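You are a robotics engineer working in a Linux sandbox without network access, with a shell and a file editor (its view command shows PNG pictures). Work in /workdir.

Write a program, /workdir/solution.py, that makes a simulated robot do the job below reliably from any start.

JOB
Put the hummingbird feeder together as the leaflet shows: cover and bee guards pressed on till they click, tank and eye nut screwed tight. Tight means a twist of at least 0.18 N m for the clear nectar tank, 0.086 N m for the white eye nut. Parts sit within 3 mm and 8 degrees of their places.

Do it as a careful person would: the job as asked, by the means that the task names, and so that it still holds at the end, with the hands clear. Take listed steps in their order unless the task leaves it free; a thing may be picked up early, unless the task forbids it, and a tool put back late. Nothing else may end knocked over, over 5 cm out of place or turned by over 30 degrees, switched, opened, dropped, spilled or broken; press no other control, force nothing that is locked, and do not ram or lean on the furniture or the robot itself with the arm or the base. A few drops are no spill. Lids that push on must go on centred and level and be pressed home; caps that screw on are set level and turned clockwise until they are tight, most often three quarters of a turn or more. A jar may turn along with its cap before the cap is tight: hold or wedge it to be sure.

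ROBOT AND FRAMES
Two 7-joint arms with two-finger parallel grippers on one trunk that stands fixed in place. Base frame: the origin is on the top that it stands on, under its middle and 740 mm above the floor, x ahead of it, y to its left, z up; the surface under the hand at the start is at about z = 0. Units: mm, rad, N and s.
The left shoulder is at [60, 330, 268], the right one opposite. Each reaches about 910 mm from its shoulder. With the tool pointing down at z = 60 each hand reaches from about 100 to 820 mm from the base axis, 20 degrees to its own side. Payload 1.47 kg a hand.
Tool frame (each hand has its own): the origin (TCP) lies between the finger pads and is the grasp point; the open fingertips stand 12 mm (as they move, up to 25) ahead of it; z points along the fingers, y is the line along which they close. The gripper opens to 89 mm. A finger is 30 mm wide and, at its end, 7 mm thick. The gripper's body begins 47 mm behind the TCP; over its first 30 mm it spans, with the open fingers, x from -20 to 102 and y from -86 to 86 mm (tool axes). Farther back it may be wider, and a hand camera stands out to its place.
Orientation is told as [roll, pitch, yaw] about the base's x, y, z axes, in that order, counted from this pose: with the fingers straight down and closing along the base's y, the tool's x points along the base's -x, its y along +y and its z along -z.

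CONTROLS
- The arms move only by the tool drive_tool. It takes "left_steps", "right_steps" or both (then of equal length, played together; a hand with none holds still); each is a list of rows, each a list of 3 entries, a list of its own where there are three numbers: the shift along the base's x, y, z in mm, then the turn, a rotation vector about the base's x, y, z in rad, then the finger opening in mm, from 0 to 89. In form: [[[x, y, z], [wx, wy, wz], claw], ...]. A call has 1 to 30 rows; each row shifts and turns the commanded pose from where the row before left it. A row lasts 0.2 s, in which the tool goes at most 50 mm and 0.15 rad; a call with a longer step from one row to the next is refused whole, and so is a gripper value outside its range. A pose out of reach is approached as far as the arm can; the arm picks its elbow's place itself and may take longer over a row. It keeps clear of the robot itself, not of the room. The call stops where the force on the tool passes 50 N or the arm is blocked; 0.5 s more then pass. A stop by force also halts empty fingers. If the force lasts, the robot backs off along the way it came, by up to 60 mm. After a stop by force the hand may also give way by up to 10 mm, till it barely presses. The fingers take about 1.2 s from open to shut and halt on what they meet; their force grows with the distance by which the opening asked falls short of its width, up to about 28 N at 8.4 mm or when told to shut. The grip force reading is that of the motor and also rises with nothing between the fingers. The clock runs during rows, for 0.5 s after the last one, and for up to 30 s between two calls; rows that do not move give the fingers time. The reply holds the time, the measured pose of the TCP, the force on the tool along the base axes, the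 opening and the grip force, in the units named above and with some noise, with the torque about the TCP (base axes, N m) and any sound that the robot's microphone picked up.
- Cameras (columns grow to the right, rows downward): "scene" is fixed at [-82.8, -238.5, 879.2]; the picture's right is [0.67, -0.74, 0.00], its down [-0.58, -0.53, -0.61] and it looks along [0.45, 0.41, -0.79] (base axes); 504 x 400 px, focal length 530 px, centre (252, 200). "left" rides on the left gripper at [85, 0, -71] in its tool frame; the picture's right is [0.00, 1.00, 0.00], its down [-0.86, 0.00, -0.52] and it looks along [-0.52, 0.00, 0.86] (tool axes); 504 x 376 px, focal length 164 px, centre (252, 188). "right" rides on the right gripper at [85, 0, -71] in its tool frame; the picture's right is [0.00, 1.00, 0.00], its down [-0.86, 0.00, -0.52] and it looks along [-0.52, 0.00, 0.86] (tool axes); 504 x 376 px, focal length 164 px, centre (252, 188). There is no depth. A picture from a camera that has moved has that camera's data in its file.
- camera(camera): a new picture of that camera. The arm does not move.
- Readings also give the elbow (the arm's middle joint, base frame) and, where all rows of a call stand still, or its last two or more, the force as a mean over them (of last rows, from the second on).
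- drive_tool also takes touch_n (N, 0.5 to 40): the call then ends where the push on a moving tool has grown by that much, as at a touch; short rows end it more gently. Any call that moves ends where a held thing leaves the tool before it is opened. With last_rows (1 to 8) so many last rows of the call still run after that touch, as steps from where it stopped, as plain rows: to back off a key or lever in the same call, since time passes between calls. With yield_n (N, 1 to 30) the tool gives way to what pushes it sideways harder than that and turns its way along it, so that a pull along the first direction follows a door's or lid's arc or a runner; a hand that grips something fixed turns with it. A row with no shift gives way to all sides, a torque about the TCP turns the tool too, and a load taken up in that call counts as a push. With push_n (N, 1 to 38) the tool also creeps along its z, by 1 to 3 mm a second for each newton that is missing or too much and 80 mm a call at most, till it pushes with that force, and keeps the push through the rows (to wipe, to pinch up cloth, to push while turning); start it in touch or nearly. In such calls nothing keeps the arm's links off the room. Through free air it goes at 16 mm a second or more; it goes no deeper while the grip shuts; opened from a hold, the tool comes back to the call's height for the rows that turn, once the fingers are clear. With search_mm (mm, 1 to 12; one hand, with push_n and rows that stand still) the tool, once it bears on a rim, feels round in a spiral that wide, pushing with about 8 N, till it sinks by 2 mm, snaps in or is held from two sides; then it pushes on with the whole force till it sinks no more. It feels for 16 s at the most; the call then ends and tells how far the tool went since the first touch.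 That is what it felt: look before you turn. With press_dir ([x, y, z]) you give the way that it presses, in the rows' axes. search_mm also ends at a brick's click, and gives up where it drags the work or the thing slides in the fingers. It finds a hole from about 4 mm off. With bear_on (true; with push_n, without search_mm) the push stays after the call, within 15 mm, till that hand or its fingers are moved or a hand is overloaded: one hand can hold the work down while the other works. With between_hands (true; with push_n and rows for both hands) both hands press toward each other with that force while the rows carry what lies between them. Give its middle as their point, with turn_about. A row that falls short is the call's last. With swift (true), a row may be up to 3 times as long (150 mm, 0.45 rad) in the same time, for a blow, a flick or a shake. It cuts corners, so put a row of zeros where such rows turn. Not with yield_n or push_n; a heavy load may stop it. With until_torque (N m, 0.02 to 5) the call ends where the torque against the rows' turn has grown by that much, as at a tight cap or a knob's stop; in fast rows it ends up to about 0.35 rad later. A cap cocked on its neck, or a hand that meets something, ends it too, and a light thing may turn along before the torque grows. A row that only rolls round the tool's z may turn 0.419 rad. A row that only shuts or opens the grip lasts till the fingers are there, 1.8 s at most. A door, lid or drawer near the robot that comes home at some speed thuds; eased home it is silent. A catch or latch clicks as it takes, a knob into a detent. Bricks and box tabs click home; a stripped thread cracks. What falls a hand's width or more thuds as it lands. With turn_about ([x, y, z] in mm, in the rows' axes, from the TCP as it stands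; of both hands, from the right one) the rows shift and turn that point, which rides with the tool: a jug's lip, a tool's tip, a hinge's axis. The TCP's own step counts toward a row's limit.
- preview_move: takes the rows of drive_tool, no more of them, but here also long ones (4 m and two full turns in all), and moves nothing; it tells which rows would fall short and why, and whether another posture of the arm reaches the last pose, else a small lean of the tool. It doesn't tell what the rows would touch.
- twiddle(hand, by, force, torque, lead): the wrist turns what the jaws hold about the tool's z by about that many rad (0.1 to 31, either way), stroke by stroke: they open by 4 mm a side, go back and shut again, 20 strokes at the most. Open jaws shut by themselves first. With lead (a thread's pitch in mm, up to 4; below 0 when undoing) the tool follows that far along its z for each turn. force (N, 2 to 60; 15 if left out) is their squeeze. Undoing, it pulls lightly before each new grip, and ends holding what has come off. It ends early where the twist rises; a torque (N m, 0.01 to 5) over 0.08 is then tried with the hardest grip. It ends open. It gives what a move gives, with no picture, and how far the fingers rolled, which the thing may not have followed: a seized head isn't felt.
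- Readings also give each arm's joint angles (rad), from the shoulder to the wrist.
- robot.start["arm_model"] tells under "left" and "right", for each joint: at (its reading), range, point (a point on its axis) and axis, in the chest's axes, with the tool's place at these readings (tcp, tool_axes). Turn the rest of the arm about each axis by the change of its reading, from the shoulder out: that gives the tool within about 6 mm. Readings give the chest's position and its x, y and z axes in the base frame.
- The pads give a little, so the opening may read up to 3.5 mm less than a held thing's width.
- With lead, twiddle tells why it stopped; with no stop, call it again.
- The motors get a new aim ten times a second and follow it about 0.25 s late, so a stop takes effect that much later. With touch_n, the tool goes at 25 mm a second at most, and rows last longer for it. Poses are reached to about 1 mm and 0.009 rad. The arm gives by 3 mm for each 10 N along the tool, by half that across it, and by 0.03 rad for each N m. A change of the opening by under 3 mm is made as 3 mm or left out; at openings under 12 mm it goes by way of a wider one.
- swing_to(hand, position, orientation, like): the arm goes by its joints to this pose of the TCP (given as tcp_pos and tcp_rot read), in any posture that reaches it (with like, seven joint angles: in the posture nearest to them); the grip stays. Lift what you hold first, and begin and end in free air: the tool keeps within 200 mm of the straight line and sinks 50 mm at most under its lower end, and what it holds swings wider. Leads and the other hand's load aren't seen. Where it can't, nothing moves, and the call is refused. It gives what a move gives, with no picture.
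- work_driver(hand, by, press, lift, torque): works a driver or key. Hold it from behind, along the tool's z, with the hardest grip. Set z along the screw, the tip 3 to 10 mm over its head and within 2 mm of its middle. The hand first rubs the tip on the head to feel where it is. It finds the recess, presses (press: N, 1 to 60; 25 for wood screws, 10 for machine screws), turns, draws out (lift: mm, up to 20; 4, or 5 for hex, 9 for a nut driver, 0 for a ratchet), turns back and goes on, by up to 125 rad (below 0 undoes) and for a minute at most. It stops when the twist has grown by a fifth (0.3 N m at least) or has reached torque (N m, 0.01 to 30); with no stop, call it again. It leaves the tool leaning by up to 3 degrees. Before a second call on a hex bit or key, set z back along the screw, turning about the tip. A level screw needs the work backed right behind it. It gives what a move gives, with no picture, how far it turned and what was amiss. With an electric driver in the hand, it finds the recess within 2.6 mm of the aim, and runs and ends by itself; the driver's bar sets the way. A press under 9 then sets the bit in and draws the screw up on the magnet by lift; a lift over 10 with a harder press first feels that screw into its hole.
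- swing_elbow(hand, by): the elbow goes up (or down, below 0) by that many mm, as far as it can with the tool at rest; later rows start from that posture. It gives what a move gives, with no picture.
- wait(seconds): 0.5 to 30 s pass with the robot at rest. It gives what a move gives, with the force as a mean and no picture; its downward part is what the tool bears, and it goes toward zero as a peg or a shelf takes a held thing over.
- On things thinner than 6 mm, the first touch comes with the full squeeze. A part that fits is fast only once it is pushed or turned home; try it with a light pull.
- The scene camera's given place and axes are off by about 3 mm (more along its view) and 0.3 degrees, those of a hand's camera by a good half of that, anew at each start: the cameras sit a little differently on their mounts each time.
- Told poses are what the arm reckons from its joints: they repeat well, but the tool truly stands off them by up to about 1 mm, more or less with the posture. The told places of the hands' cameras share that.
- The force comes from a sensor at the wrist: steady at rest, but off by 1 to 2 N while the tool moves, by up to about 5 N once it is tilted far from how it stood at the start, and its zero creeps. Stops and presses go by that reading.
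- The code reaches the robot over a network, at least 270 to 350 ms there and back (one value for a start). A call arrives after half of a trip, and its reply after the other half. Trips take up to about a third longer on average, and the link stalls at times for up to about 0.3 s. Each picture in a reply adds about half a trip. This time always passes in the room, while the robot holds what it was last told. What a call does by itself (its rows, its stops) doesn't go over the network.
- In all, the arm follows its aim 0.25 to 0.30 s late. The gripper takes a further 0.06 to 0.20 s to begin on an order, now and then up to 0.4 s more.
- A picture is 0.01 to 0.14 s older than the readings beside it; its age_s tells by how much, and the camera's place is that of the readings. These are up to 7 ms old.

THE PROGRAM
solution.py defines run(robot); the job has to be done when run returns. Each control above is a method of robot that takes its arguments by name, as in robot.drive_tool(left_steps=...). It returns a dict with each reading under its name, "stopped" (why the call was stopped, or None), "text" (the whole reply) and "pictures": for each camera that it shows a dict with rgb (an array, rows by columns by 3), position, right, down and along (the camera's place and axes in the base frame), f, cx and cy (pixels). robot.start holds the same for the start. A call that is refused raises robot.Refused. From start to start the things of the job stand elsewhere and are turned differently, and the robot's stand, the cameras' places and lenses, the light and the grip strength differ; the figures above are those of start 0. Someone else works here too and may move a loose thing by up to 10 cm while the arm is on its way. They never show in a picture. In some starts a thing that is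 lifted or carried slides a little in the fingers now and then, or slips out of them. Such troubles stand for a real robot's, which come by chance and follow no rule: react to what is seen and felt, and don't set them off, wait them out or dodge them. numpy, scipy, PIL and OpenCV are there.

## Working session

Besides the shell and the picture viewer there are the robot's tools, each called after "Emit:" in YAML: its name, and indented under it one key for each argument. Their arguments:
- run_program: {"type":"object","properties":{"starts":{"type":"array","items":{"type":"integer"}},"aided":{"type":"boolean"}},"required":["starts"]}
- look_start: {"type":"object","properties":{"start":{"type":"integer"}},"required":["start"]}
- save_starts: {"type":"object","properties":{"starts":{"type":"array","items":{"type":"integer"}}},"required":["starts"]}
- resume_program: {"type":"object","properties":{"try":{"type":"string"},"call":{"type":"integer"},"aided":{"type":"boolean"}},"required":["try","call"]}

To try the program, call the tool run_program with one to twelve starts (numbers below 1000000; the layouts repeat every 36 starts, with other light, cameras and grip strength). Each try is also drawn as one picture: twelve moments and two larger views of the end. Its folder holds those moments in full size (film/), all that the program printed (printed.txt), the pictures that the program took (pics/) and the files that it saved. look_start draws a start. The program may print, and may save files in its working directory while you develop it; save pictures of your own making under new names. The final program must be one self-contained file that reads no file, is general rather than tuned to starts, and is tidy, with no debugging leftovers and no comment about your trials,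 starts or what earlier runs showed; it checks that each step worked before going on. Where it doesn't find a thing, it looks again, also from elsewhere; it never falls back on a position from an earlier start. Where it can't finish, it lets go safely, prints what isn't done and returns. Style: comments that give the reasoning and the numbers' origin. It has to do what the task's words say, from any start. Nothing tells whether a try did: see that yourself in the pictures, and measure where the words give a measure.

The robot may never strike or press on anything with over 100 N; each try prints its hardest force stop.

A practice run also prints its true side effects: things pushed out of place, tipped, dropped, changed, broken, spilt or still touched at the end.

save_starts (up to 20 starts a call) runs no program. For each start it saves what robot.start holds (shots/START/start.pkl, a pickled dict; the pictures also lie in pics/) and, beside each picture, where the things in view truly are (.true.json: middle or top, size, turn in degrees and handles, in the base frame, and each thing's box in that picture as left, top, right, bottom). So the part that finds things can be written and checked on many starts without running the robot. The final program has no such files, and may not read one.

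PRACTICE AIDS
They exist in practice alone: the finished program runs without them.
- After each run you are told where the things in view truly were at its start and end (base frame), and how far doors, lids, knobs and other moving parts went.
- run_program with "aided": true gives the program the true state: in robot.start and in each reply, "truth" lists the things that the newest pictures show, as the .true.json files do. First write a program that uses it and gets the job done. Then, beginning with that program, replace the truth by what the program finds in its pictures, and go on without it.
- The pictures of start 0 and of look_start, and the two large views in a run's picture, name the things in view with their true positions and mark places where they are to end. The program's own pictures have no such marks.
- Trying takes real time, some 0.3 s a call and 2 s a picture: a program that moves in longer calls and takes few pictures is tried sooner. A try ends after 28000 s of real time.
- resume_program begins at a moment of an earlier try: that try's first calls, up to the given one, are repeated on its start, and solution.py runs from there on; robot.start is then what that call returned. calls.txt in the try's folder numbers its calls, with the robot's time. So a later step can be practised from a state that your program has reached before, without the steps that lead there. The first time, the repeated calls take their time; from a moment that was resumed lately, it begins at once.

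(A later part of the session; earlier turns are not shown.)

```bash
cd /workdir && cat src/30_robot.py src/40_vision.py
```

```text
# ======================================================================================
# The shapes of the hand and the arm
# ======================================================================================

HANDS = ("left", "right")


def other(hand):
    return HANDS[1 - HANDS.index(hand)]


def tip_z(opening):
    """How far the fingertips stand ahead of the TCP: each swings on a 55 mm parallel link."""
    return 12 + math.sqrt(55 ** 2 - (35.5 - (89 - opening) / 2) ** 2) - 42


# Boxes (x0, x1, y0, y1, z0, z1) measured with the other hand's camera. In the tool frame: the
# palm, the body, the wrist, the cable box, the camera and its stalk.
HAND_BOXES = np.array([(-27, 31, -51, 51, -80, -47), (-37, 37, -51, 51, -150, -80),
                       (-42, 42, -42, 42, -290, -150), (-60, -30, -18, 18, -122, -78),
                       (72, 108, -15, 15, -98, -62), (30, 80, -8, 8, -128, -82)], float)
# From a pad's face and tip: the tip, the pad and the two parts of the linkage.
FINGER_BOXES = np.array([(-15, 15, 0, 7, -10, 0), (-15, 15, 0, 13, -44, -10),
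                         (-15, 15, 0, 28, -56, -40), (-9, 9, 0, 51, -100, -52)], float)


def finger_boxes(opening, shut_to=None):
    """The boxes of both fingers; with shut_to, all that they sweep while they shut that far."""
    inner = opening if shut_to is None else shut_to
    tips = [tip_z(o) for o in np.linspace(inner, opening, 4)]
    one = FINGER_BOXES + (0, 0, inner / 2, opening / 2, min(tips), max(tips))
    return np.r_[one, one[:, [0, 1, 3, 2, 4, 5]] * (1, 1, -1, -1, 1, 1)]


def hand_boxes(opening, shut_to=None):
    return np.r_[finger_boxes(opening, shut_to), HAND_BOXES]


def box_corners(boxes):
    return np.concatenate([boxes[:, c] for c in itertools.product((0, 1), (2, 3), (4, 5))])


def box_distances(boxes, points):
    """The distance of each point (columns) from each box (rows); below 0 inside it."""
    p, b = points.T.astype(np.float32), boxes.astype(np.float32)[..., None]
    x, y, z = (np.maximum(b[:, 2 * k] - p[k], p[k] - b[:, 2 * k + 1]) for k in range(3))
    inside = np.minimum(np.maximum(np.maximum(x, y), z), 0)
    return np.sqrt(np.maximum(x, 0) ** 2 + np.maximum(y, 0) ** 2 + np.maximum(z, 0) ** 2) + inside


def segment_distances(a, b, points):
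    t = np.clip((points - a) @ (b - a) / max(float((b - a) @ (b - a)), 1e-9), 0, 1)
    return np.linalg.norm(points - a - t[:, None] * (b - a), axis=1)


def about_y(a):
    c, s, o = np.cos(a), np.sin(a), np.zeros_like(a)
    return np.stack([c, o, s, o, o + 1, o, -s, o, c], -1).reshape(np.shape(a) + (3, 3))


def about_z(a):
    c, s, o = np.cos(a), np.sin(a), np.zeros_like(a)
    return np.stack([c, -s, o, s, c, o, o, o, o + 1], -1).reshape(np.shape(a) + (3, 3))


class Arm:
    """The kinematics of one arm. With all joints at 0 it points straight up; joints 1, 3, 5
    and 7 then turn about z and the others about y. The links are those of arm_model."""

    UPPER = np.array([52.5, 0, 293.0])      # shoulder to elbow
    FORE = np.array([-77.5, 0, 342.5])      # elbow to wrist
    HAND = np.array([-76.0, 0, 246.8])      # wrist to TCP

    def __init__(self, start, hand):
        model = start["arm_model"][hand]
        self.shoulder = np.array(start["chest position"]) + model["point"][0]
        self.limits = np.array(model["range"])
        mirror = np.sign(model["axis"][0][2])       # the left arm's joints count the other way
        self.signs = np.array([mirror, 1, mirror, 1, mirror, 1, mirror])
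        self.side = np.sign(self.shoulder[1])

    def frames(self, q):
        """The elbow, the wrist and the tool's pose at the joint readings q."""
        q = np.asarray(q, float) * self.signs
        R3 = about_z(q[0]) @ about_y(q[1]) @ about_z(q[2])
        R4 = R3 @ about_y(q[3])
        R6 = R4 @ about_z(q[4]) @ about_y(q[5])
        elbow = self.shoulder + R3 @ self.UPPER
        wrist = elbow + R4 @ self.FORE
        return elbow, wrist, pose(wrist + R6 @ self.HAND, R6 @ about_z(q[6] + PI))

    def column(self):
        """The foot, the plugs behind it and the column as capsules (end, end, radius)."""
        foot = self.shoulder * (1, 1, 0)
        return [(foot - 30 * EZ, foot - 29 * EZ, 75.0), (foot + (-90, 0, 35), foot + 35 * EZ, 35.0),
                (foot, self.shoulder, 52.0)]

    def capsules(self, q):
        """The moving links as capsules, from the shoulder to the hand's body."""
        elbow, wrist, T = self.frames(q)
        axis = level(q[0] * self.signs[0] + PI / 2)
        flange = apply(T, (0, 0, -self.HAND[2]))
        return [(self.shoulder - 55 * axis, self.shoulder + 55 * axis, 58.0),
                (self.shoulder, elbow, 75.0), (elbow, wrist, 70.0), (wrist, flange, 58.0),
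                (flange, apply(T, (0, 0, -80)), 50.0)]

    def postures(self, T):
        """All postures that reach T, the last joint taken in steps of 3 degrees.

        That joint fixes the wrist's place, its distance fixes the elbow's bend, and the forearm
        must be square to the sixth axis. Gives joint readings, elbows and wrists."""
        q7 = np.tile(np.arange(self.limits[6, 0], self.limits[6, 1], 3 * DEG), 2)
        branch = np.repeat([1.0, -1.0], len(q7) // 2)
        R6 = T[:3, :3] @ about_z(-q7 - PI)
        wrist = T[:3, 3] - R6 @ self.HAND
        d = wrist - self.shoulder
        span = np.linalg.norm(d, axis=1)
        d /= span[:, None]
        a, b = norm(self.UPPER), norm(self.FORE)
        bend = (span ** 2 - a * a - b * b) / (2 * a * b)
        q4 = (math.atan2(*self.UPPER[::2]) - math.atan2(*self.FORE[::2])
              + np.arccos(np.clip(bend, -1, 1)))
        in_plane = self.UPPER + about_y(q4) @ self.FORE
        lean = np.arctan2(in_plane[:, 0], in_plane[:, 2])
        y6 = R6[:, :, 1]
        along = (d * y6).sum(1)
        e1 = y6 - along[:, None] * d
        size = np.maximum(np.linalg.norm(e1, axis=1), 1e-9)
        e1 /= size[:, None]
        k = -along / size / np.tan(q4 - lean)
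        ok = (np.abs(bend) < 1) & (np.abs(k) < 1)
        u = k[:, None] * e1 + (branch * np.sqrt(np.maximum(1 - k * k, 0)))[:, None] * np.cross(d, e1)
        y3, z3 = np.cross(d, u), np.cos(lean)[:, None] * d - np.sin(lean)[:, None] * u
        y3, z3, R6, q4, q7, wrist = (x[ok] for x in (y3, z3, R6, q4, q7, wrist))
        R3 = np.stack([np.cross(y3, z3), y3, z3], 2)
        rest = np.swapaxes(R3 @ about_y(q4), 1, 2) @ R6
        q = np.stack([np.arctan2(z3[:, 1], z3[:, 0]), np.arccos(np.clip(z3[:, 2], -1, 1)),
                      np.arctan2(R3[:, 2, 1], -R3[:, 2, 0]), q4,
                      np.arctan2(-rest[:, 0, 1], rest[:, 1, 1]),
                      np.arctan2(-rest[:, 2, 0], rest[:, 2, 2]), q7], 1)
        twin = q * (1, -1, 1, 1, 1, 1, 1) + (PI, 0, PI, 0, 0, 0, 0)      # the shoulder's other way
        q = np.r_[q, twin]
        q[:, [0, 2]] = wrap(q[:, [0, 2]])
        q *= self.signs
        ok = ((q > self.limits[:, 0] + 0.01) & (q < self.limits[:, 1] - 0.01)).all(1)
        elbow = self.shoulder + R3 @ self.UPPER
        return q[ok], np.r_[elbow, elbow][ok], np.r_[wrist, wrist][ok]

    def swivel(self, elbow, wrist):
        """How far the elbow is swung out of the upright plane through shoulder and wrist."""
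        d, v = wrist - self.shoulder, elbow - self.shoulder
        side = np.cross(d, EZ)
        up = np.cross(side, d) / np.linalg.norm(d, axis=-1, keepdims=True)
        return np.abs(np.arctan2((v * side).sum(-1), (v * up).sum(-1)))

    def posture(self, T):
        """The elbow-up posture that reaches T with room left in all joints, or None.

        The arm moves its joints as little as it can, so it stays in this family of postures,
        in which its links are well above the hand."""
        q, elbow, wrist = self.postures(T)
        swivel = self.swivel(elbow, wrist)
        ok = ((swivel < 15 * DEG) & (np.abs(q[:, 2]) < PI / 2) & (q[:, 3] > 0.75) & (q[:, 3] < 3.06)
              & (np.abs(q[:, 4]) < 1.5) & (np.abs(q[:, 6]) < 2.9))
        return q[ok][swivel[ok].argmin()] if ok.any() else None

    def polar(self, T, q=None):
        """T as seen from the shoulder: azimuth, radius, height, roll (0: the camera outward) and
        lean (2). The roll is wound as the last joint is in posture q."""
        p = T[:3, 3] - self.shoulder
        R = rot(-EZ * heading(p)) @ T[:3, :3]
        lean = align(-EZ, R[:, 2])
        wound = 0.0 if q is None else -self.signs[6] * q[6]
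        roll = wound + wrap(heading(rot(-lean) @ R[:, 0]) - wound)
        return np.array([heading(p), norm(p[:2]), T[2, 3], roll, lean[0], lean[1]])

    def pose_at(self, azimuth, radius, z, roll=0.0, lean_x=0.0, lean_y=0.0):
        return pose(self.shoulder * (1, 1, 0) + radius * level(azimuth) + z * EZ,
                    rot(EZ * azimuth) @ rot((lean_x, lean_y, 0)) @ down(roll + PI))


# The stand of the overhead camera between the arms, as capsules.
MAST = [(np.array([-5.0, 0, 0]), np.array([-25.0, 0, 90]), 55.0),
        (np.array([-60.0, 0, 100]), np.array([-110.0, 0, 750]), 35.0)]


# ======================================================================================
# Seeing. Things are found by their colour and outline and then measured by fitting their
# model's edges to the pictures.
# ======================================================================================

# For each colour, a mix of red, green and blue that is high on it and low on all else nearby.
CONTRAST = {"red": (1, -1, 0), "green": (-1, 1, 0), "yellow": (0, 1, -1), "white": (0, 0, 1),
            "wood": (1.5, 0, -0.5), "paper": (1, 0, -1)}
GRID = 4        # px: what hides the table is worked out on a grid this coarse
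SQUARE = np.ones((2, 2), np.uint8)


def ramp(x, zero_at, one_at):
    return np.clip((x - zero_at) / (one_at - zero_at), 0, 1)


def sample(image, uv, mode=cv2.INTER_LINEAR):
    """The image at the pixel positions uv (rows, columns, 2); 0 outside it."""
    uv = np.clip(uv, -1e4, 1e4).astype(np.float32)
    return cv2.remap(image, uv[..., 0], uv[..., 1], mode)


class Picture:
    """A picture with the place of its camera. mount: the error of a hand camera's seat (shift
    and turn, tool axes), shared by all its pictures so that a calibration reaches them all."""

    def __init__(self, shot, robot_shapes, tool=None, opening=89.0, mount=None):
        self.rgb = np.asarray(shot["rgb"], np.float32)
        self.size = np.array(self.rgb.shape[1::-1])
        self.f, self.centre = shot["f"], np.array([shot["cx"], shot["cy"]]) - 0.5
        axes = np.array([shot["right"], shot["down"], shot["along"]], float).T
        self.told = pose(shot["position"], Rotation.from_matrix(axes).as_matrix())
        self.tool, self.mount, self.robot_shapes = tool, mount, robot_shapes
        self.own = []       # the hand in front of its own camera
        if tool is not None:
            boxes = np.r_[finger_boxes(opening), HAND_BOXES[:3]]
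            self.own = [(Mesh([box(*b) for b in boxes]), tool)]
        self.cache = {}
        self.place()

    def place(self):
        self.eye, self.axes = self.told[:3, 3], self.told[:3, :3]
        if self.tool is not None:
            R = self.tool[:3, :3]
            self.eye, self.axes = self.eye + R @ self.mount[:3], rot(R @ self.mount[3:]) @ self.axes

    def project(self, points):
        q = (points - self.eye) @ self.axes
        return q[..., :2] / np.maximum(q[..., 2:], 1e-3) * self.f + self.centre

    def rays(self, uv):
        flat = (np.asarray(uv, float) - self.centre) / self.f
        return np.concatenate([flat, np.ones_like(flat[..., :1])], -1) @ self.axes.T

    def on_plane(self, uv, z):
        rays = self.rays(uv)
        return self.eye + rays * (z - self.eye[2]) / np.minimum(rays[..., 2:], -1e-6)

    def contains(self, uv, border=3):
        return ((uv > border) & (uv < self.size - 1 - border)).all(-1)

    def depth(self, mesh, X, rays):
        return mesh.depth(apply(inv(X), self.eye), rays @ X[:3, :3])

    def kept(self, key, make):
        if key not in self.cache:
            self.cache[key] = make()
        return self.cache[key]

    def contrast(self, colour):
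        mix = CONTRAST.get(colour, (1 / 3, 1 / 3, 1 / 3))
        return self.kept(("contrast", colour), lambda: self.rgb @ np.array(mix, np.float32))

    def open_view(self, leaflet=None):
        """1 where the picture looks down past the robot (and the leaflet), else 0."""
        def make():
            u, v = np.meshgrid(*(np.arange(GRID / 2, n, GRID) for n in self.size))
            rays = self.rays(np.stack([u, v], -1)).reshape(-1, 3)
            rays /= np.linalg.norm(rays, axis=1)[:, None]
            hidden = rays[:, 2] > -0.2
            for mesh, X in self.own + ([] if leaflet is None else [(LEAFLET.mesh, leaflet)]):
                hidden |= np.isfinite(self.depth(mesh, X, rays))
            for a, b, radius in self.robot_shapes:
                for ball in np.linspace(a, b, 2 + int(norm(b - a) / 35)) - self.eye:
                    if norm(ball) > radius + 15:
                        hidden |= rays @ ball > math.sqrt(ball @ ball - radius ** 2)
            hidden = cv2.dilate(hidden.reshape(u.shape).astype(np.uint8), np.ones((3, 3), np.uint8))
            return 1 - cv2.resize(hidden, tuple(map(int, self.size)),
                                  interpolation=cv2.INTER_NEAREST).astype(np.float32)
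        return self.kept(("open", None if leaflet is None else leaflet.tobytes()), make)

    def tones(self):
        """log(red / green), log(green / blue) and log(blue), each less that of the grey table,
        which takes out the camera's exposure and colour cast. The last is scaled up where the
        picture is so bright that white can't rise as far over the table as it usually does."""
        def make():
            rgb = cv2.GaussianBlur(self.rgb, (0, 0), 0.6) + 6
            some = rgb[::3, ::3][self.open_view()[::3, ::3] > 0]
            grey = some[(some.min(1) > 0.75 * some.max(1)) & (some.max(1) < 215)]
            table = np.median(grey, 0) if len(grey) > 200 else np.full(3, 100, np.float32)
            r, g, b = cv2.split(np.log(rgb / table))
            return r - g, g - b, b * max(1.0, 0.55 / math.log(261 / table[2]))
        return self.kept("tones", make)

    def share(self, colour):
        """How far each pixel has that colour, 0 to 1. The bounds lie between the tones measured
        on the things: white (0, 0.05, 0.8), wood (0.1, 0.26, 0.4), yellow (0.2, 1.0, -0.8), green
        (-0.55, 0.45, -0.6), red (over 1, about 0) and the table (0, 0, -0.3 to 0.2)."""
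        def make():
            a, b, light = self.tones()
            if colour == "red":
                return ramp(a, 0.5, 0.85) * ramp(b, 0.65, 0.45)
            if colour == "green":
                return ramp(a, -0.12, -0.26) * ramp(b, 0.0, 0.12)
            if colour == "yellow":
                return ramp(b, 0.4, 0.65) * ramp(a, 0.6, 0.45) * ramp(a, -0.12, 0.0)
            if colour == "white":
                return ramp(light, 0.22, 0.45) * ramp(np.abs(a), 0.25, 0.15) * ramp(a + b, 0.25, 0.16)
            if colour == "wood":        # in a bright picture its top is burnt out to white
                return np.maximum(ramp(self.rgb[..., 1], 235, 250), ramp(a + b, 0.14, 0.24)
                                  * ramp(a, 0.6, 0.45) * ramp(a, -0.1, -0.04) * ramp(b, 0.7, 0.5))
            if colour == "paper":
                return (ramp(a + b, 0.1, 0.18) * ramp(a, 0.5, 0.35) * ramp(a, 0.0, 0.04)
                        * ramp(b, 0.45, 0.35))
            return ramp(np.abs(a), 0.16, 0.1) * ramp(np.abs(b), 0.18, 0.12) * ramp(light, 0.5, 0.35)
        return self.kept(("share", colour), make)

    def silhouette(self, things, grow):
        """1 where the things' outlines, grown by so many px, cover the picture."""
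        mask = np.zeros(self.rgb.shape[:2], np.uint8)
        for thing in things:
            for solid in thing.kind.solids:
                points = apply(thing.X, solid.reshape(-1, 3))
                if ((points - self.eye) @ self.axes[:, 2]).min() > 5:
                    uv = np.clip(self.project(points), -3000, 3000).round().astype(np.int32)
                    cv2.fillConvexPoly(mask, cv2.convexHull(uv), 1)
        return cv2.dilate(mask, np.ones((2 * grow + 1,) * 2, np.uint8)).astype(np.float32)


def model_edges(kind, X, picture, hiders, creases):
    """Points on the edges that the picture should show: places, pixels, outward normals in the
    picture, and which of them lie on the thing's outline."""
    mesh = kind.mesh
    front = (mesh.normals * (mesh.quads[:, 0] - apply(inv(X), picture.eye))).sum(1) < 0
    first, second = front[mesh.sides].T
    chosen = np.nonzero((first != second) | (first & second & mesh.sharp & creases))[0]
    ends = apply(X, mesh.ends[chosen])
    uv = picture.project(ends)
    seen = picture.contains(uv, -200).all(1)
    chosen, ends, along = chosen[seen], ends[seen], (uv[:, 1] - uv[:, 0])[seen]
    if not len(chosen):
        return np.zeros((0, 3)), np.zeros((0, 2)), np.zeros((0, 2)), np.zeros(0, bool)
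    length = np.linalg.norm(along, axis=1) + 1e-9
    run = np.cumsum(length)
    at = np.arange(0.5, run[-1], max(1.5, run[-1] / 600))
    k = np.searchsorted(run, at)
    t = ((run[k] - at) / length[k])[:, None]
    points = ends[k, 0] * t + ends[k, 1] * (1 - t)
    normals = along[k, ::-1] * (-1, 1) / (length[k] * np.where(first[chosen[k]], 1, -1))[:, None]
    uv, rays = picture.project(points), points - picture.eye
    keep = picture.contains(uv)
    limit = 1 - 0.4 / np.linalg.norm(rays, axis=1)
    for other_mesh, Y in [(mesh, X)] + picture.own + hiders:
        keep[keep] = picture.depth(other_mesh, Y, rays[keep]) > limit[keep]
    points, uv, normals = points[keep], uv[keep], normals[keep]
    outline = np.isinf(picture.depth(mesh, X, picture.rays(uv + 1.2 * normals)))
    keep = outline | creases
    return points[keep], uv[keep], normals[keep], outline[keep]


def picture_edges(picture, colour, uv, normals, outline, reach):
    """How far along each normal the nearest strong edge lies (px), and how much it counts.

    On the outline the thing's colour must fall off outward; inside, any step in brightness does."""
    steps = np.arange(-reach - 0.75, reach + 0.8, 0.25)
    line = uv[:, None] + normals[:, None] * steps[None, :, None]
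    tint, light = (sample(picture.contrast(c), line, cv2.INTER_CUBIC) for c in (colour, None))
    fall = np.where(outline[:, None], tint[:, :-6] - tint[:, 6:],
                    np.abs(light[:, :-6] - light[:, 6:]))
    steps = steps[3:-3]
    peak = np.zeros(fall.shape, bool)
    peak[:, 1:-1] = (fall[:, 1:-1] >= fall[:, :-2]) & (fall[:, 1:-1] > fall[:, 2:])
    nearness = np.exp(-0.5 * (steps / np.where(outline, reach, 1.2)[:, None]) ** 2)
    j = np.clip(np.argmax(fall * peak * nearness, 1), 1, len(steps) - 2)
    row = np.arange(len(j))
    y0, y1, y2 = fall[row, j - 1], fall[row, j] * peak[row, j], fall[row, j + 1]
    offset = steps[j] + 0.25 * np.clip(0.5 * (y0 - y2) / np.minimum(y0 - 2 * y1 + y2, -1e-6), -1, 1)
    usual = max(float(np.median(y1[outline])) if outline.any() else 0.0, 10.0)
    return offset, np.where(outline, ramp(y1, max(3.0, 0.15 * usual), usual), ramp(y1, 8, 30))


MOUNT_SPREAD = np.array([2, 2, 2, 0.004, 0.004, 0.004])     # of a hand camera's seat, as told


def fit(kind, X, pictures, spread=(20, 20, 20, 0.5, 0.5, 0.5), reaches=(5, 3, 2, 1.5), axes=None,
        others=(), mount=None):
    """Moves pose X till the model's edges lie on the pictures' edges (Gauss-Newton).

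    spread: how far the middle and the turn may be expected to differ from X, along the given
    axes (else the base's). reaches: px searched in each round. With a mount, the camera's seat
    is fitted too. Gives the pose and the share of the outline that was found where expected."""
    start, bias, found = X, 0.0, 0.0
    frame = np.kron(np.eye(2), np.eye(3) if axes is None else axes)
    prior = frame @ np.diag(1 / np.square(np.asarray(spread, float))) @ frame.T
    middle = apply(X, kind.middle)
    hiders = [(t.kind.mesh, t.X) for t in others
              if norm(t.middle - middle) < t.kind.radius + kind.radius + 40]
    for reach in reaches:
        terms = []
        for picture in pictures:
            points, uv, normals, outline = model_edges(kind, X, picture, hiders,
                                                       kind.creases and reach <= 2)
            if outline.sum() >= 8:
                offset, weight = picture_edges(picture, kind.colour, uv, normals, outline, reach)
                terms.append((picture, apply(inv(X), points), uv + normals * offset[:, None],
                              normals, outline, weight))
        if not terms:
            return X, 0.0
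        for _ in range(3):
            # The unknowns: the pose (6), how much blur swells the outline (1), the mount (6).
            middle = apply(X, kind.middle)
            H, g = np.zeros((13, 13)), np.zeros(13)
            H[:6, :6], H[6, 6], H[7:, 7:] = prior, 1 / 0.15 ** 2, np.diag(MOUNT_SPREAD ** -2.0)
            g[:6] = prior @ np.r_[middle - apply(start, kind.middle),
                                  rotvec(X[:3, :3] @ start[:3, :3].T)]
            g[6] = H[6, 6] * bias
            if mount is not None:
                g[7:] = H[7:, 7:] @ mount
            hits = []
            for picture, local, edge, normals, outline, weight in terms:
                points = apply(X, local)
                q = (points - picture.eye) @ picture.axes
                miss = ((picture.project(points) - edge) * normals).sum(1) + bias * outline
                slope = (np.c_[normals, -(normals * q[:, :2]).sum(1) / q[:, 2]]
                         * picture.f / q[:, 2:]) @ picture.axes.T
                J = np.c_[slope, np.cross(points - middle, slope), outline, np.zeros((len(q), 6))]
                if mount is not None:
                    R = picture.tool[:3, :3]
                    J[:, 7:] = -np.c_[slope @ R, np.cross(points - picture.eye, slope) @ R]
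                # Neighbouring points err alike: a picture counts as 40 points good to 0.3 px.
                w = weight / (1 + (miss / (0.35 * reach)) ** 2) * min(1, 40 / len(q)) / 0.3 ** 2
                H += J.T @ (J * w[:, None])
                g += J.T @ (miss * w)
                hits.append(((np.abs(miss) < 1.0) & (weight > 0))[outline])
            step = -np.linalg.solve(H, g)
            X, bias = shifted(turned(X, step[3:6], middle), step[:3]), bias + step[6]
            if mount is not None:
                mount += step[7:]
                for picture in pictures:
                    picture.place()
            found = float(np.concatenate(hits).mean())
    return X, found


def match(kind, guesses, near, reach, views):
    """Slides each guessed pose up to reach mm over the table and scores its outline against the
    pixels of its colour (overlap over union, nearby). views: (picture, mask of usable pixels).
    Gives (score, pose) at each guess's best place, the best first."""
    cell, z = kind.cell, near[2]
    slide = int(round(reach / cell))
    clouds = np.array([apply(X, kind.fine) for X in guesses])
    ring = np.ones((2 * round(max(4, 0.2 * min(kind.radius, 70)) / cell) + 1,) * 2, np.uint8)
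    totals = np.zeros((len(guesses), 3, 2 * slide + 1, 2 * slide + 1), np.float32)
    for picture, usable in views:
        # Both the picture and the guesses are cast from the camera onto the plane at height z.
        eye = picture.eye
        scale = (eye[2] - z) / np.maximum(eye[2] - clouds[..., 2:], 0.4 * (eye[2] - z))
        cells = np.round((eye[:2] + (clouds[..., :2] - eye[:2]) * scale - near[:2]) / cell).astype(int)
        half = int(np.abs(cells).max()) + len(ring) // 2 + 1
        ticks = np.arange(-half - slide, half + slide + 1) * cell
        x, y = np.meshgrid(near[0] + ticks, near[1] + ticks)
        uv = picture.project(np.stack([x, y, np.full(x.shape, z)], -1))
        known = sample(usable, uv)
        colour = sample(picture.share(kind.colour), uv) * known
        for total, spots in zip(totals, cells + half):
            shape = np.zeros((2 * half + 1,) * 2, np.float32)
            shape[spots[:, 1], spots[:, 0]] = 1
            shape = cv2.erode(cv2.dilate(shape, SQUARE, anchor=(0, 0)), SQUARE, anchor=(1, 1))
            total += np.array([cv2.matchTemplate(image, template, cv2.TM_CCORR) for image, template in
                               ((colour, shape), (known, shape),
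                                (colour, cv2.dilate(shape, ring) - shape))]) / shape.sum()
    both, seen, beside = totals.transpose(1, 0, 2, 3)
    # Of an outline that is mostly hidden, the hidden part counts against it.
    scores = both / (np.maximum(seen, 0.6 * len(views)) + beside)
    out = []
    for X, score in zip(guesses, scores):
        j, i = np.unravel_index(score.argmax(), score.shape)
        out.append((float(score[j, i]), shifted(X, np.array([i - slide, j - slide, 0]) * cell)))
    return sorted(out, key=lambda pair: -pair[0])


def guesses_for(kind, near, lies=None):
    """Its poses at that place, for each way of lying and in yaw steps that move its ends little."""
    out = []
    for d in kind.lies if lies is None else lies:
        fold = kind.fold if abs(d[2]) > 0.999 else 1
        count = math.ceil((24 if kind.radius < 40 else 60) / fold) if fold else 1
        out += [kind.lying(d, 2 * PI * k / (count * max(fold, 1)), near) for k in range(count)]
    return out


def find_leaflet(pictures):
    """The pose at which the most paper is seen on the leaflet's face, with none beside it and the
    table before it; None where there is no such pose."""
    y, s = (a.ravel() for a in np.meshgrid(np.linspace(-195, 195, 9), np.linspace(12, 286, 7)))
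    face = apply(LEAFLET_FACE, np.c_[0 * y, y, s])
    s = np.linspace(20, 280, 5)
    round_it = apply(LEAFLET_FACE, np.r_[np.c_[0 * s, 0 * s - 235, s], np.c_[0 * s, 0 * s + 235, s],
                                         np.c_[0 * s, s * 1.4 - 210, 0 * s + 325]])
    before = np.c_[np.full(9, -25.0), np.linspace(-195, 195, 9), np.zeros(9)]
    maps = []
    for p in pictures:
        paper, seen = np.maximum(p.share("paper"), 0.4 * p.share("red")), p.open_view()
        maps.append([cv2.blur(m * seen, (5, 5)) for m in
                     (paper - 0.4, -paper, 1.5 * (p.share("table") - 0.6))])

    def scores(places, yaw):
        total = 0
        for picture, three in zip(pictures, maps):
            for points, image in zip((face, round_it, before), three):
                world = places[:, None] + points @ rot(EZ * yaw).T
                total = total + sample(image, picture.project(world)).sum(1)
        return total

    def best(centre, span, step, yaws):
        x, y = (a.ravel() for a in np.meshgrid(*[np.arange(-span, span + 1, step)] * 2))
        places = centre + np.c_[x, y, 0 * x]
        table = np.array([scores(places, yaw) for yaw in yaws])
        i, j = np.unravel_index(table.argmax(), table.shape)
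        return table[i, j], places[j], yaws[i]

    _, place, yaw = best(np.array([400.0, 0, 0]), 700, 35, np.arange(-PI, PI, 12 * DEG))
    _, place, yaw = best(place, 60, 10, yaw + np.arange(-15, 16, 3) * DEG)
    score, place, yaw = best(place, 12, 3, yaw + np.arange(-3, 4) * DEG)
    if score < 8:
        return None
    return fit(LEAFLET, pose(place, rot(EZ * yaw)), pictures, (8, 8, 0.1, 1e-3, 1e-3, 0.04),
               (8, 5, 3))[0]
```

```bash
cd /workdir && cat src/45_scene.py src/50_rig.py src/70_move.py
```

```text
# ======================================================================================
# What lies where
# ======================================================================================

ON_TABLE = (5, 5, 1.0, 0.01, 0.01, 0.3)     # how far a lying thing may be off its guessed pose
ANY_WAY = (5, 5, 5, 0.3, 0.3, 0.3)          # the same for one that is propped up on another
BELIEVED, CLEAR = 0.3, 0.5                  # ratings: it is there; its pose is beyond doubt
CLOSE = 280.0                               # a camera this near tells how a small part lies
PROBES = np.array([(1, 0, 0), (-1, 0, 0), (0, 1, 0), (0, -1, 0), (0, 0, 0.5)])
ALL_WAYS = [unit(d) for d in itertools.product((-1, 0, 1), repeat=3) if any(d)]


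class Chart:
    """A square of the table seen from above; each place is taken mostly from the nearest picture."""

    def __init__(self, pictures, leaflet, centre, half, cell, z=10.0):
        self.pictures, self.cell = pictures, cell
        ticks = np.arange(-half, half, cell)
        x, y = np.meshgrid(centre[0] + ticks, centre[1] + ticks)
        self.places = np.stack([x, y, np.full(x.shape, z)], -1)
        self.pixels = [p.project(self.places).astype(np.float32) for p in pictures]
        self.weights = [sample(p.open_view(leaflet), uv)
                        * (500 / np.linalg.norm(self.places - p.eye, axis=-1)) ** 4
                        for p, uv in zip(pictures, self.pixels)]

    def of(self, image):
        """The chart of image(picture). Where no picture is within about a metre it fades to 0."""
        return (sum(sample(image(p), uv) * w for p, uv, w in zip(self.pictures, self.pixels, self.weights))
                / np.maximum(sum(self.weights), 0.1))

    def patches(self, mask):
        """The connected patches of a mask, each as the places that it covers."""
        count, labels = cv2.connectedComponents(mask.astype(np.uint8))
        places, labels = self.places[labels > 0], labels[labels > 0]
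        return [places[labels == k] for k in range(1, count)]


class Scene:
    """The things on the table, kept up to date from the pictures."""

    def __init__(self):
        self.things, self.leaflet = [], None
        self.log = []
        self.outline = None         # of the table, as far as it has been seen
        self.hints = []             # (colour, place) of patches that no thing accounts for

    def loose(self, kind):
        return [t for t in self.things if t.kind is kind and t.seat is None]

    def missing(self):
        have = [t.kind for t in self.things]
        have += [BASIN, COVER] * have.count(BOWL)
        return [kind for kind in KINDS if have.count(kind) < kind.count]

    def chart_table(self, pictures):
        """The table is the largest grey patch, with all that it encloses."""
        chart = Chart(pictures, self.leaflet, (350, 0), 1000, 8.0)
        grey = (chart.of(lambda p: p.share("table")) > 0.8).astype(np.uint8)
        patches = chart.patches(cv2.morphologyEx(grey, cv2.MORPH_OPEN, np.ones((7, 7), np.uint8)))
        if patches:
            self.outline = cv2.convexHull(max(patches, key=len)[:, :2].astype(np.float32))

    def on_table(self, place, margin):
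        """Whether a place is that far from the table's edge and from the leaflet."""
        if self.outline is None or cv2.pointPolygonTest(self.outline, tuple(map(float, place[:2])), True) < margin:
            return False
        if self.leaflet is not None:
            x, y, _ = apply(inv(self.leaflet), place)
            if x > 15 - margin and abs(y) < 205 + margin:
                return False
        return True

    def views(self, points, pictures, others):
        """The nearest pictures in which most of the points are in plain sight."""
        out, middle = [], points.mean(0)
        for picture in sorted(pictures, key=lambda p: norm(p.eye - middle)):
            if len(out) == 3 or (len(out) == 2 and norm(picture.eye - middle) > 1.5 * norm(out[0].eye - middle)):
                break
            seen = sample(picture.open_view(self.leaflet), picture.project(points)[None])[0] > 0.5
            for t in others:
                if (t.middle[2] > middle[2] + 15
                        and segment_distances(picture.eye, middle, t.middle[None])[0] < t.kind.radius):
                    seen &= picture.depth(t.kind.mesh, t.X, points - picture.eye) > 0.9
            if seen.mean() > 0.5:
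                out.append(picture)
        return out

    def masks(self, kind, near, pictures, others):
        """Each picture with the pixels that show neither the robot nor another known thing."""
        out = []
        for picture in pictures:
            mask = picture.open_view(self.leaflet)
            for t in others:
                if norm(t.middle - near) < t.kind.radius + kind.radius + 60:
                    shown = 1 if t.kind.colour == kind.colour else picture.share(t.kind.colour)
                    mask = mask * (1 - picture.silhouette([t], 0) * shown)
            out.append((picture, mask))
        return out

    def rate(self, kind, X, pictures, others, spread=ON_TABLE):
        """Fits a pose and rates it, 0 to 1, by its overlap with its colour and the edges found."""
        X, found = fit(kind, X, pictures, spread, (3, 2, 1.5), others=others)
        thing = Thing(kind, X)
        masks = self.masks(kind, thing.middle, pictures, others)
        overlap = match(kind, [X], thing.middle, 0, masks)[0][0]
        thing.rating = found * overlap
        thing.range = min(norm(p.eye - thing.middle) for p in pictures)
        thing.marks = (round(overlap, 2), round(found, 2), len(pictures))
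        return thing

    def best_of(self, kind, guesses, near, reach, pictures, others, spread=ON_TABLE):
        """Fits the few guesses that match best and differ from each other; gives their ratings."""
        ranked = match(kind, guesses, near, reach, self.masks(kind, near, pictures, others))
        tried = []
        for score, X in ranked:
            if len(tried) == 4 or score < max(0.25, 0.8 * ranked[0][0]):
                break
            if all(kind.turn_between(X, Y) > 0.4 for Y in tried):
                tried.append(X)
        return [self.rate(kind, X, pictures, others, spread) for X in tried]

    def identify(self, kind, near, reach, pictures, others):
        """The thing of that kind that explains the pictures best within reach of a point."""
        guesses = guesses_for(kind, near)
        near = apply(guesses[-1], kind.middle)
        views = self.views(near + 0.5 * kind.radius * PROBES, pictures, others)
        if not views:
            return None
        found = self.best_of(kind, guesses, near, reach, views, others)
        if (kind.radius < 35 and len(views) > 1 and norm(views[0].eye - near) < CLOSE
                and all(t.rating < CLEAR for t in found)):
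            found += self.propped_up(kind, near, reach, views, others)
        return max(found, key=lambda t: t.rating, default=None)

    def propped_up(self, kind, near, reach, views, others):
        """Tries all ways of lying, at the height where the views' patches of colour coincide."""
        best, masks = (0.0, near), self.masks(kind, near, views, others)
        images = [p.share(kind.colour) * mask for p, mask in masks]
        for z in np.arange(6, 60, 3.0):
            chart = Chart(views, self.leaflet, near, kind.radius + 15, 1.5, z)
            both = np.min([sample(image, uv) for image, uv in zip(images, chart.pixels)], 0)
            if both.sum() > best[0]:
                best = (both.sum(), np.tensordot(both, chart.places, 2) / both.sum())
        if best[0] < 20:
            return []
        guesses = [shifted(X, best[1] - apply(X, kind.middle))
                   for X in guesses_for(kind, near, kind.lies + ALL_WAYS)]
        found = self.best_of(kind, guesses, best[1], min(reach, 10), views, others, ANY_WAY)
        for thing in found:
            thing.rating -= 0.05        # more freedom fits a little better in any case
        return found

    def confirm(self, thing, pictures, anew=False):
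        """Measures a known thing again if the pictures are good enough; forgets it if it is gone."""
        kind, others = thing.kind, [t for t in self.things if t is not thing]
        views = self.views(thing.middle + 0.5 * kind.radius * PROBES, pictures, others)
        if not views:
            return
        distance = norm(views[0].eye - thing.middle)
        masks = self.masks(kind, thing.middle, views, others)
        if not anew and (len(views) < 2 or distance > 0.8 * thing.range):
            if distance > 450 or match(kind, [thing.X], thing.middle, 3, masks)[0][0] > 0.25:
                return
        lying = kind.lie_of(thing.X)[1] < 0.1
        found = [self.rate(kind, thing.X, views, others, ON_TABLE if lying else ANY_WAY)]
        if thing.range > CLOSE or found[0].rating < max(CLEAR, 0.85 * thing.rating):
            found.append(self.identify(kind, thing.middle, 10, views, others))
        best = max((t for t in found if t is not None), key=lambda t: t.rating)
        if best.rating < BELIEVED:
            self.things.remove(thing)
        else:
            thing.X, thing.rating, thing.range = best.X, best.rating, best.range
            thing.marks = best.marks

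    def seeds(self, colour, chart):
        """(Middle, radius) of the patches of a colour that no known thing accounts for."""
        known = [t for t in self.things if t.kind.colour == colour or "wood" == colour
                 or (t.kind.colour, colour) == ("wood", "white")]
        mask = chart.of(lambda p: p.share(colour) * (1 - p.silhouette(known, 2))) > 0.35
        mask = cv2.morphologyEx(mask.astype(np.uint8), cv2.MORPH_CLOSE, np.ones((3, 3), np.uint8))
        least = 0.3 * min(kind.radius for kind in KINDS if kind.colour == colour)
        seeds = [(patch.mean(0), chart.cell * math.sqrt(len(patch) / PI)) for patch in chart.patches(mask)]
        return [(near, size) for near, size in seeds if least < size < 130 and self.on_table(near, 12)]

    def search(self, colour, chart):
        """Adds the things that the patches of one colour show; gives how many."""
        found, before = [], len(self.things)
        for near, size in self.seeds(colour, chart):
            self.hints.append((colour, near))
            found += [self.identify(kind, near, 6 + size, chart.pictures, self.things) for kind in KINDS
                      if kind.colour == colour and 0.2 * kind.radius < size < 2 * kind.radius + 3]
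        found = [t for t in found if t is not None]
        self.log += found

        def belief(thing):      # one too many of a kind needs better proof
            return thing.rating - 0.2 * (thing.kind not in self.missing())

        while found and belief(max(found, key=belief)) > BELIEVED:
            best = max(found, key=belief)
            self.things.append(best)
            found = [t for t in found if norm((t.middle - best.middle)[:2])
                     > 0.5 * (t.kind.radius + best.kind.radius)]
        return len(self.things) - before

    def update(self, pictures, centre, half, target=None):
        """Checks the loose things round a place against the pictures and looks for new ones."""
        for thing in sorted(self.things, key=lambda t: t is not target):
            if (thing.seat is None and thing.kind is not BOWL
                    and norm((thing.middle - centre)[:2]) < half + thing.kind.radius):
                self.confirm(thing, pictures, thing is target)
        chart = Chart(pictures, self.leaflet, centre, half, 1.5 if half < 300 else 3.0)
        for _ in range(3):      # things that touch make one patch and come to light in turn
            self.hints = []
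            if not sum([self.search(c, chart) for c in ("wood", "red", "white", "green", "yellow")]):
                break


# ======================================================================================
# The robot's controls
# ======================================================================================

ROW_MM, ROW_RAD, ROWS = 48.0, 0.145, 30      # just under drive_tool's limits


class Rig:
    """Sends calls to the robot and keeps the newest readings."""

    def __init__(self, robot):
        self.robot, self.reply = robot, dict(robot.start)
        self.arms = {hand: Arm(robot.start, hand) for hand in HANDS}
        self.mounts = {hand: np.zeros(6) for hand in HANDS}
        self.asked = {hand: float(robot.start[hand + "_opening"]) for hand in HANDS}
        self.sounds = []

    def call(self, control, **arguments):
        self.reply.update(getattr(self.robot, control)(**arguments))
        self.sounds += re.findall(r"heard: (.*)", self.reply["text"])
        return self.reply

    def read(self, hand, name):
        return np.array(self.reply[hand + "_" + name], float)

    def tool(self, hand):
        return pose(self.read(hand, "tcp_pos"),
                    Rotation.from_euler("xyz", self.read(hand, "tcp_rot")).as_matrix() @ DOWN)

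    def joints(self, hand):
        return self.read(hand, "joint angles")

    def opening(self, hand):
        return float(self.read(hand, "opening"))

    def shapes(self):
        """The whole robot as capsules."""
        return MAST + [c for hand, arm in self.arms.items()
                       for c in arm.column() + arm.capsules(self.joints(hand))]

    def picture(self, hand):
        shot = self.call("camera", camera=hand)["pictures"][hand]
        return Picture(shot, self.shapes(), self.tool(hand), self.opening(hand), self.mounts[hand])

    def rows(self, hand, poses, mm=ROW_MM, rad=ROW_RAD, start=None):
        """The rows that lead through the poses, from start or else from the measured pose."""
        out, at = [], self.tool(hand) if start is None else start
        for T in poses:
            shift, turn = T[:3, 3] - at[:3, 3], rotvec(T[:3, :3] @ at[:3, :3].T)
            n = max(1, math.ceil(norm(shift) / mm), math.ceil(norm(turn) / rad))
            out += [[(shift / n).tolist(), (turn / n).tolist(), self.asked[hand]]] * n
            at = T
        return out

    def still(self, hand, count):
        return [[[0, 0, 0], [0, 0, 0], self.asked[hand]]] * count

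    def in_reach(self, hand, rows):
        try:
            return "fall short" not in self.call("preview_move", **{hand + "_steps": rows})["text"]
        except self.robot.Refused:
            return False

    def play(self, hand, rows, **options):
        """Runs rows; gives the reason if they were stopped."""
        for first in range(0, len(rows), ROWS):
            stopped = self.call("drive_tool", **{hand + "_steps": rows[first:first + ROWS]},
                                **options)["stopped"]
            if stopped:
                return stopped
        return None

    def drive(self, hand, poses, mm=ROW_MM, rad=ROW_RAD, **options):
        return self.play(hand, self.rows(hand, poses, mm, rad), **options)

    def stand(self, hand, count, **options):
        return self.play(hand, self.still(hand, count), **options)

    def fingers(self, hand, opening):
        self.asked[hand] = float(np.clip(opening, 0, 89))
        self.stand(hand, 1)

    def settle_at(self, hand, T, within=0.3):
        """A move ends up to 1 mm off; repeating it takes out most of that."""
        for _ in range(5):
            stopped = self.drive(hand, [T])
            off = inv(T) @ self.tool(hand)
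            if stopped or (norm((T[:3, :3] @ off[:3, 3])[:2]) < within and norm(rotvec(off)) < 0.01):
                break
        return stopped


# ======================================================================================
# Moving about
# ======================================================================================

class Trouble(Exception):
    """A step has not worked. It may be tried again after a new look."""


class Load:
    """A part in a hand. G: the tool's pose in the part's frame."""

    def __init__(self, hand, kind, G, width):
        self.hand, self.kind, self.G, self.width = hand, kind, G, width


HIGH = 350.0        # a tool at this height clears the leaflet (265 mm) and the finished feeder


class Mover:
    """Takes the hands from place to place, one at a time while the other waits aside."""

    def __init__(self, robot):
        self.rig, self.scene = Rig(robot), Scene()
        self.load = None            # the Load while a part is held
        self.aside = set()

    def room(self, without=None):
        return Room(self.rig, [t for t in self.scene.things if t is not without], self.scene.leaflet)

    def state(self, hand):
        """The opening that the fingers have or are going to, and the hand's load."""
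        load = self.load if self.load is not None and self.load.hand == hand else None
        return max(self.rig.asked[hand], self.rig.opening(hand)), load

    def move(self, hand, poses, **options):
        """A drive that has to arrive."""
        stopped = self.rig.drive(hand, poses, **options)
        self.check_arrival(hand, poses[-1], stopped)

    def check_arrival(self, hand, goal, stopped):
        off = inv(goal) @ self.rig.tool(hand)
        if stopped or norm(off[:3, 3]) > 4 or norm(rotvec(off)) > 0.06:
            raise Trouble(f"the {hand} hand did not arrive ({stopped or 'out of reach'})")

    def rise(self, hand, z):
        T = self.rig.tool(hand)
        if T[2, 3] < z - 2:
            self.rig.drive(hand, [shifted(T, (z - T[2, 3]) * EZ)])

    def elbow_up(self, hand):
        """Brings the arm into the postures that the planning counts on."""
        rig, arm = self.rig, self.rig.arms[hand]

        def is_up():
            q = rig.joints(hand)
            return arm.swivel(*arm.frames(q)[:2]) < 24 * DEG and max(abs(q[2]), abs(q[4])) < 1.7

        if is_up():
            return
        rig.call("swing_elbow", hand=hand, by=400)
        if not is_up():
            # A swing by the joints may sink by 50 mm and stray by 200 mm, so it is made high up.
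            self.rise(hand, HIGH + 60)
            T = arm.pose_at(0, 380, HIGH + 60)
            try:
                rig.call("swing_to", hand=hand, position=T[:3, 3].tolist(), like=arm.posture(T).tolist(),
                         orientation=Rotation.from_matrix(T[:3, :3] @ DOWN).as_euler("xyz").tolist())
            except rig.robot.Refused:
                pass

    def get_ready(self):
        """Lifts both hands and turns their last joints away from the ends of their range."""
        for hand in HANDS:
            self.rise(hand, HIGH)
            arm = self.rig.arms[hand]
            at = arm.polar(self.rig.tool(hand), self.rig.joints(hand))
            self.rig.drive(hand, [arm.pose_at(*at[:3], np.clip(at[3], -1.8, 1.8))])
            self.elbow_up(hand)

    def step_aside(self, hand):
        """Parks a hand high up, as far from the other arm as the railing allows."""
        if hand in self.aside:
            return
        arm = self.rig.arms[hand]
        for radius, azimuth in itertools.product((400, 330, 170), (60, 85, 110, 135, 30)):
            T = arm.pose_at(arm.side * azimuth * DEG, radius, HIGH)
            if self.room().allows(hand, T, *self.state(hand)) and self.follow_route(hand, T):
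                self.aside.add(hand)
                return

    def travel(self, hand, goal):
        self.step_aside(other(hand))
        self.aside.discard(hand)
        if not self.follow_route(hand, goal):
            raise Trouble(f"there is no free way for the {hand} hand")

    def follow_route(self, hand, goal):
        """Takes the first free way that the robot's own preview passes; False if there is none."""
        rig = self.rig
        routes = self.room().routes(hand, rig.tool(hand), rig.joints(hand), goal, *self.state(hand))
        for legs in itertools.islice(routes, 6):
            sketch = [T for leg in legs for T in leg[::-3][::-1]]
            rows = rig.rows(hand, sketch, np.inf, np.inf)
            if len(rows) > 1 and not rig.in_reach(hand, rows):
                continue
            rows, at = [], None
            for leg in legs:        # a still row at each corner keeps the arm from cutting it
                rows += rig.rows(hand, leg, start=at) + rig.still(hand, 1)
                at = leg[-1]
            self.check_arrival(hand, goal, rig.play(hand, rows[:-1]))
            if goal[2, 3] > 100:
                self.elbow_up(hand)
            return True
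        return False
```

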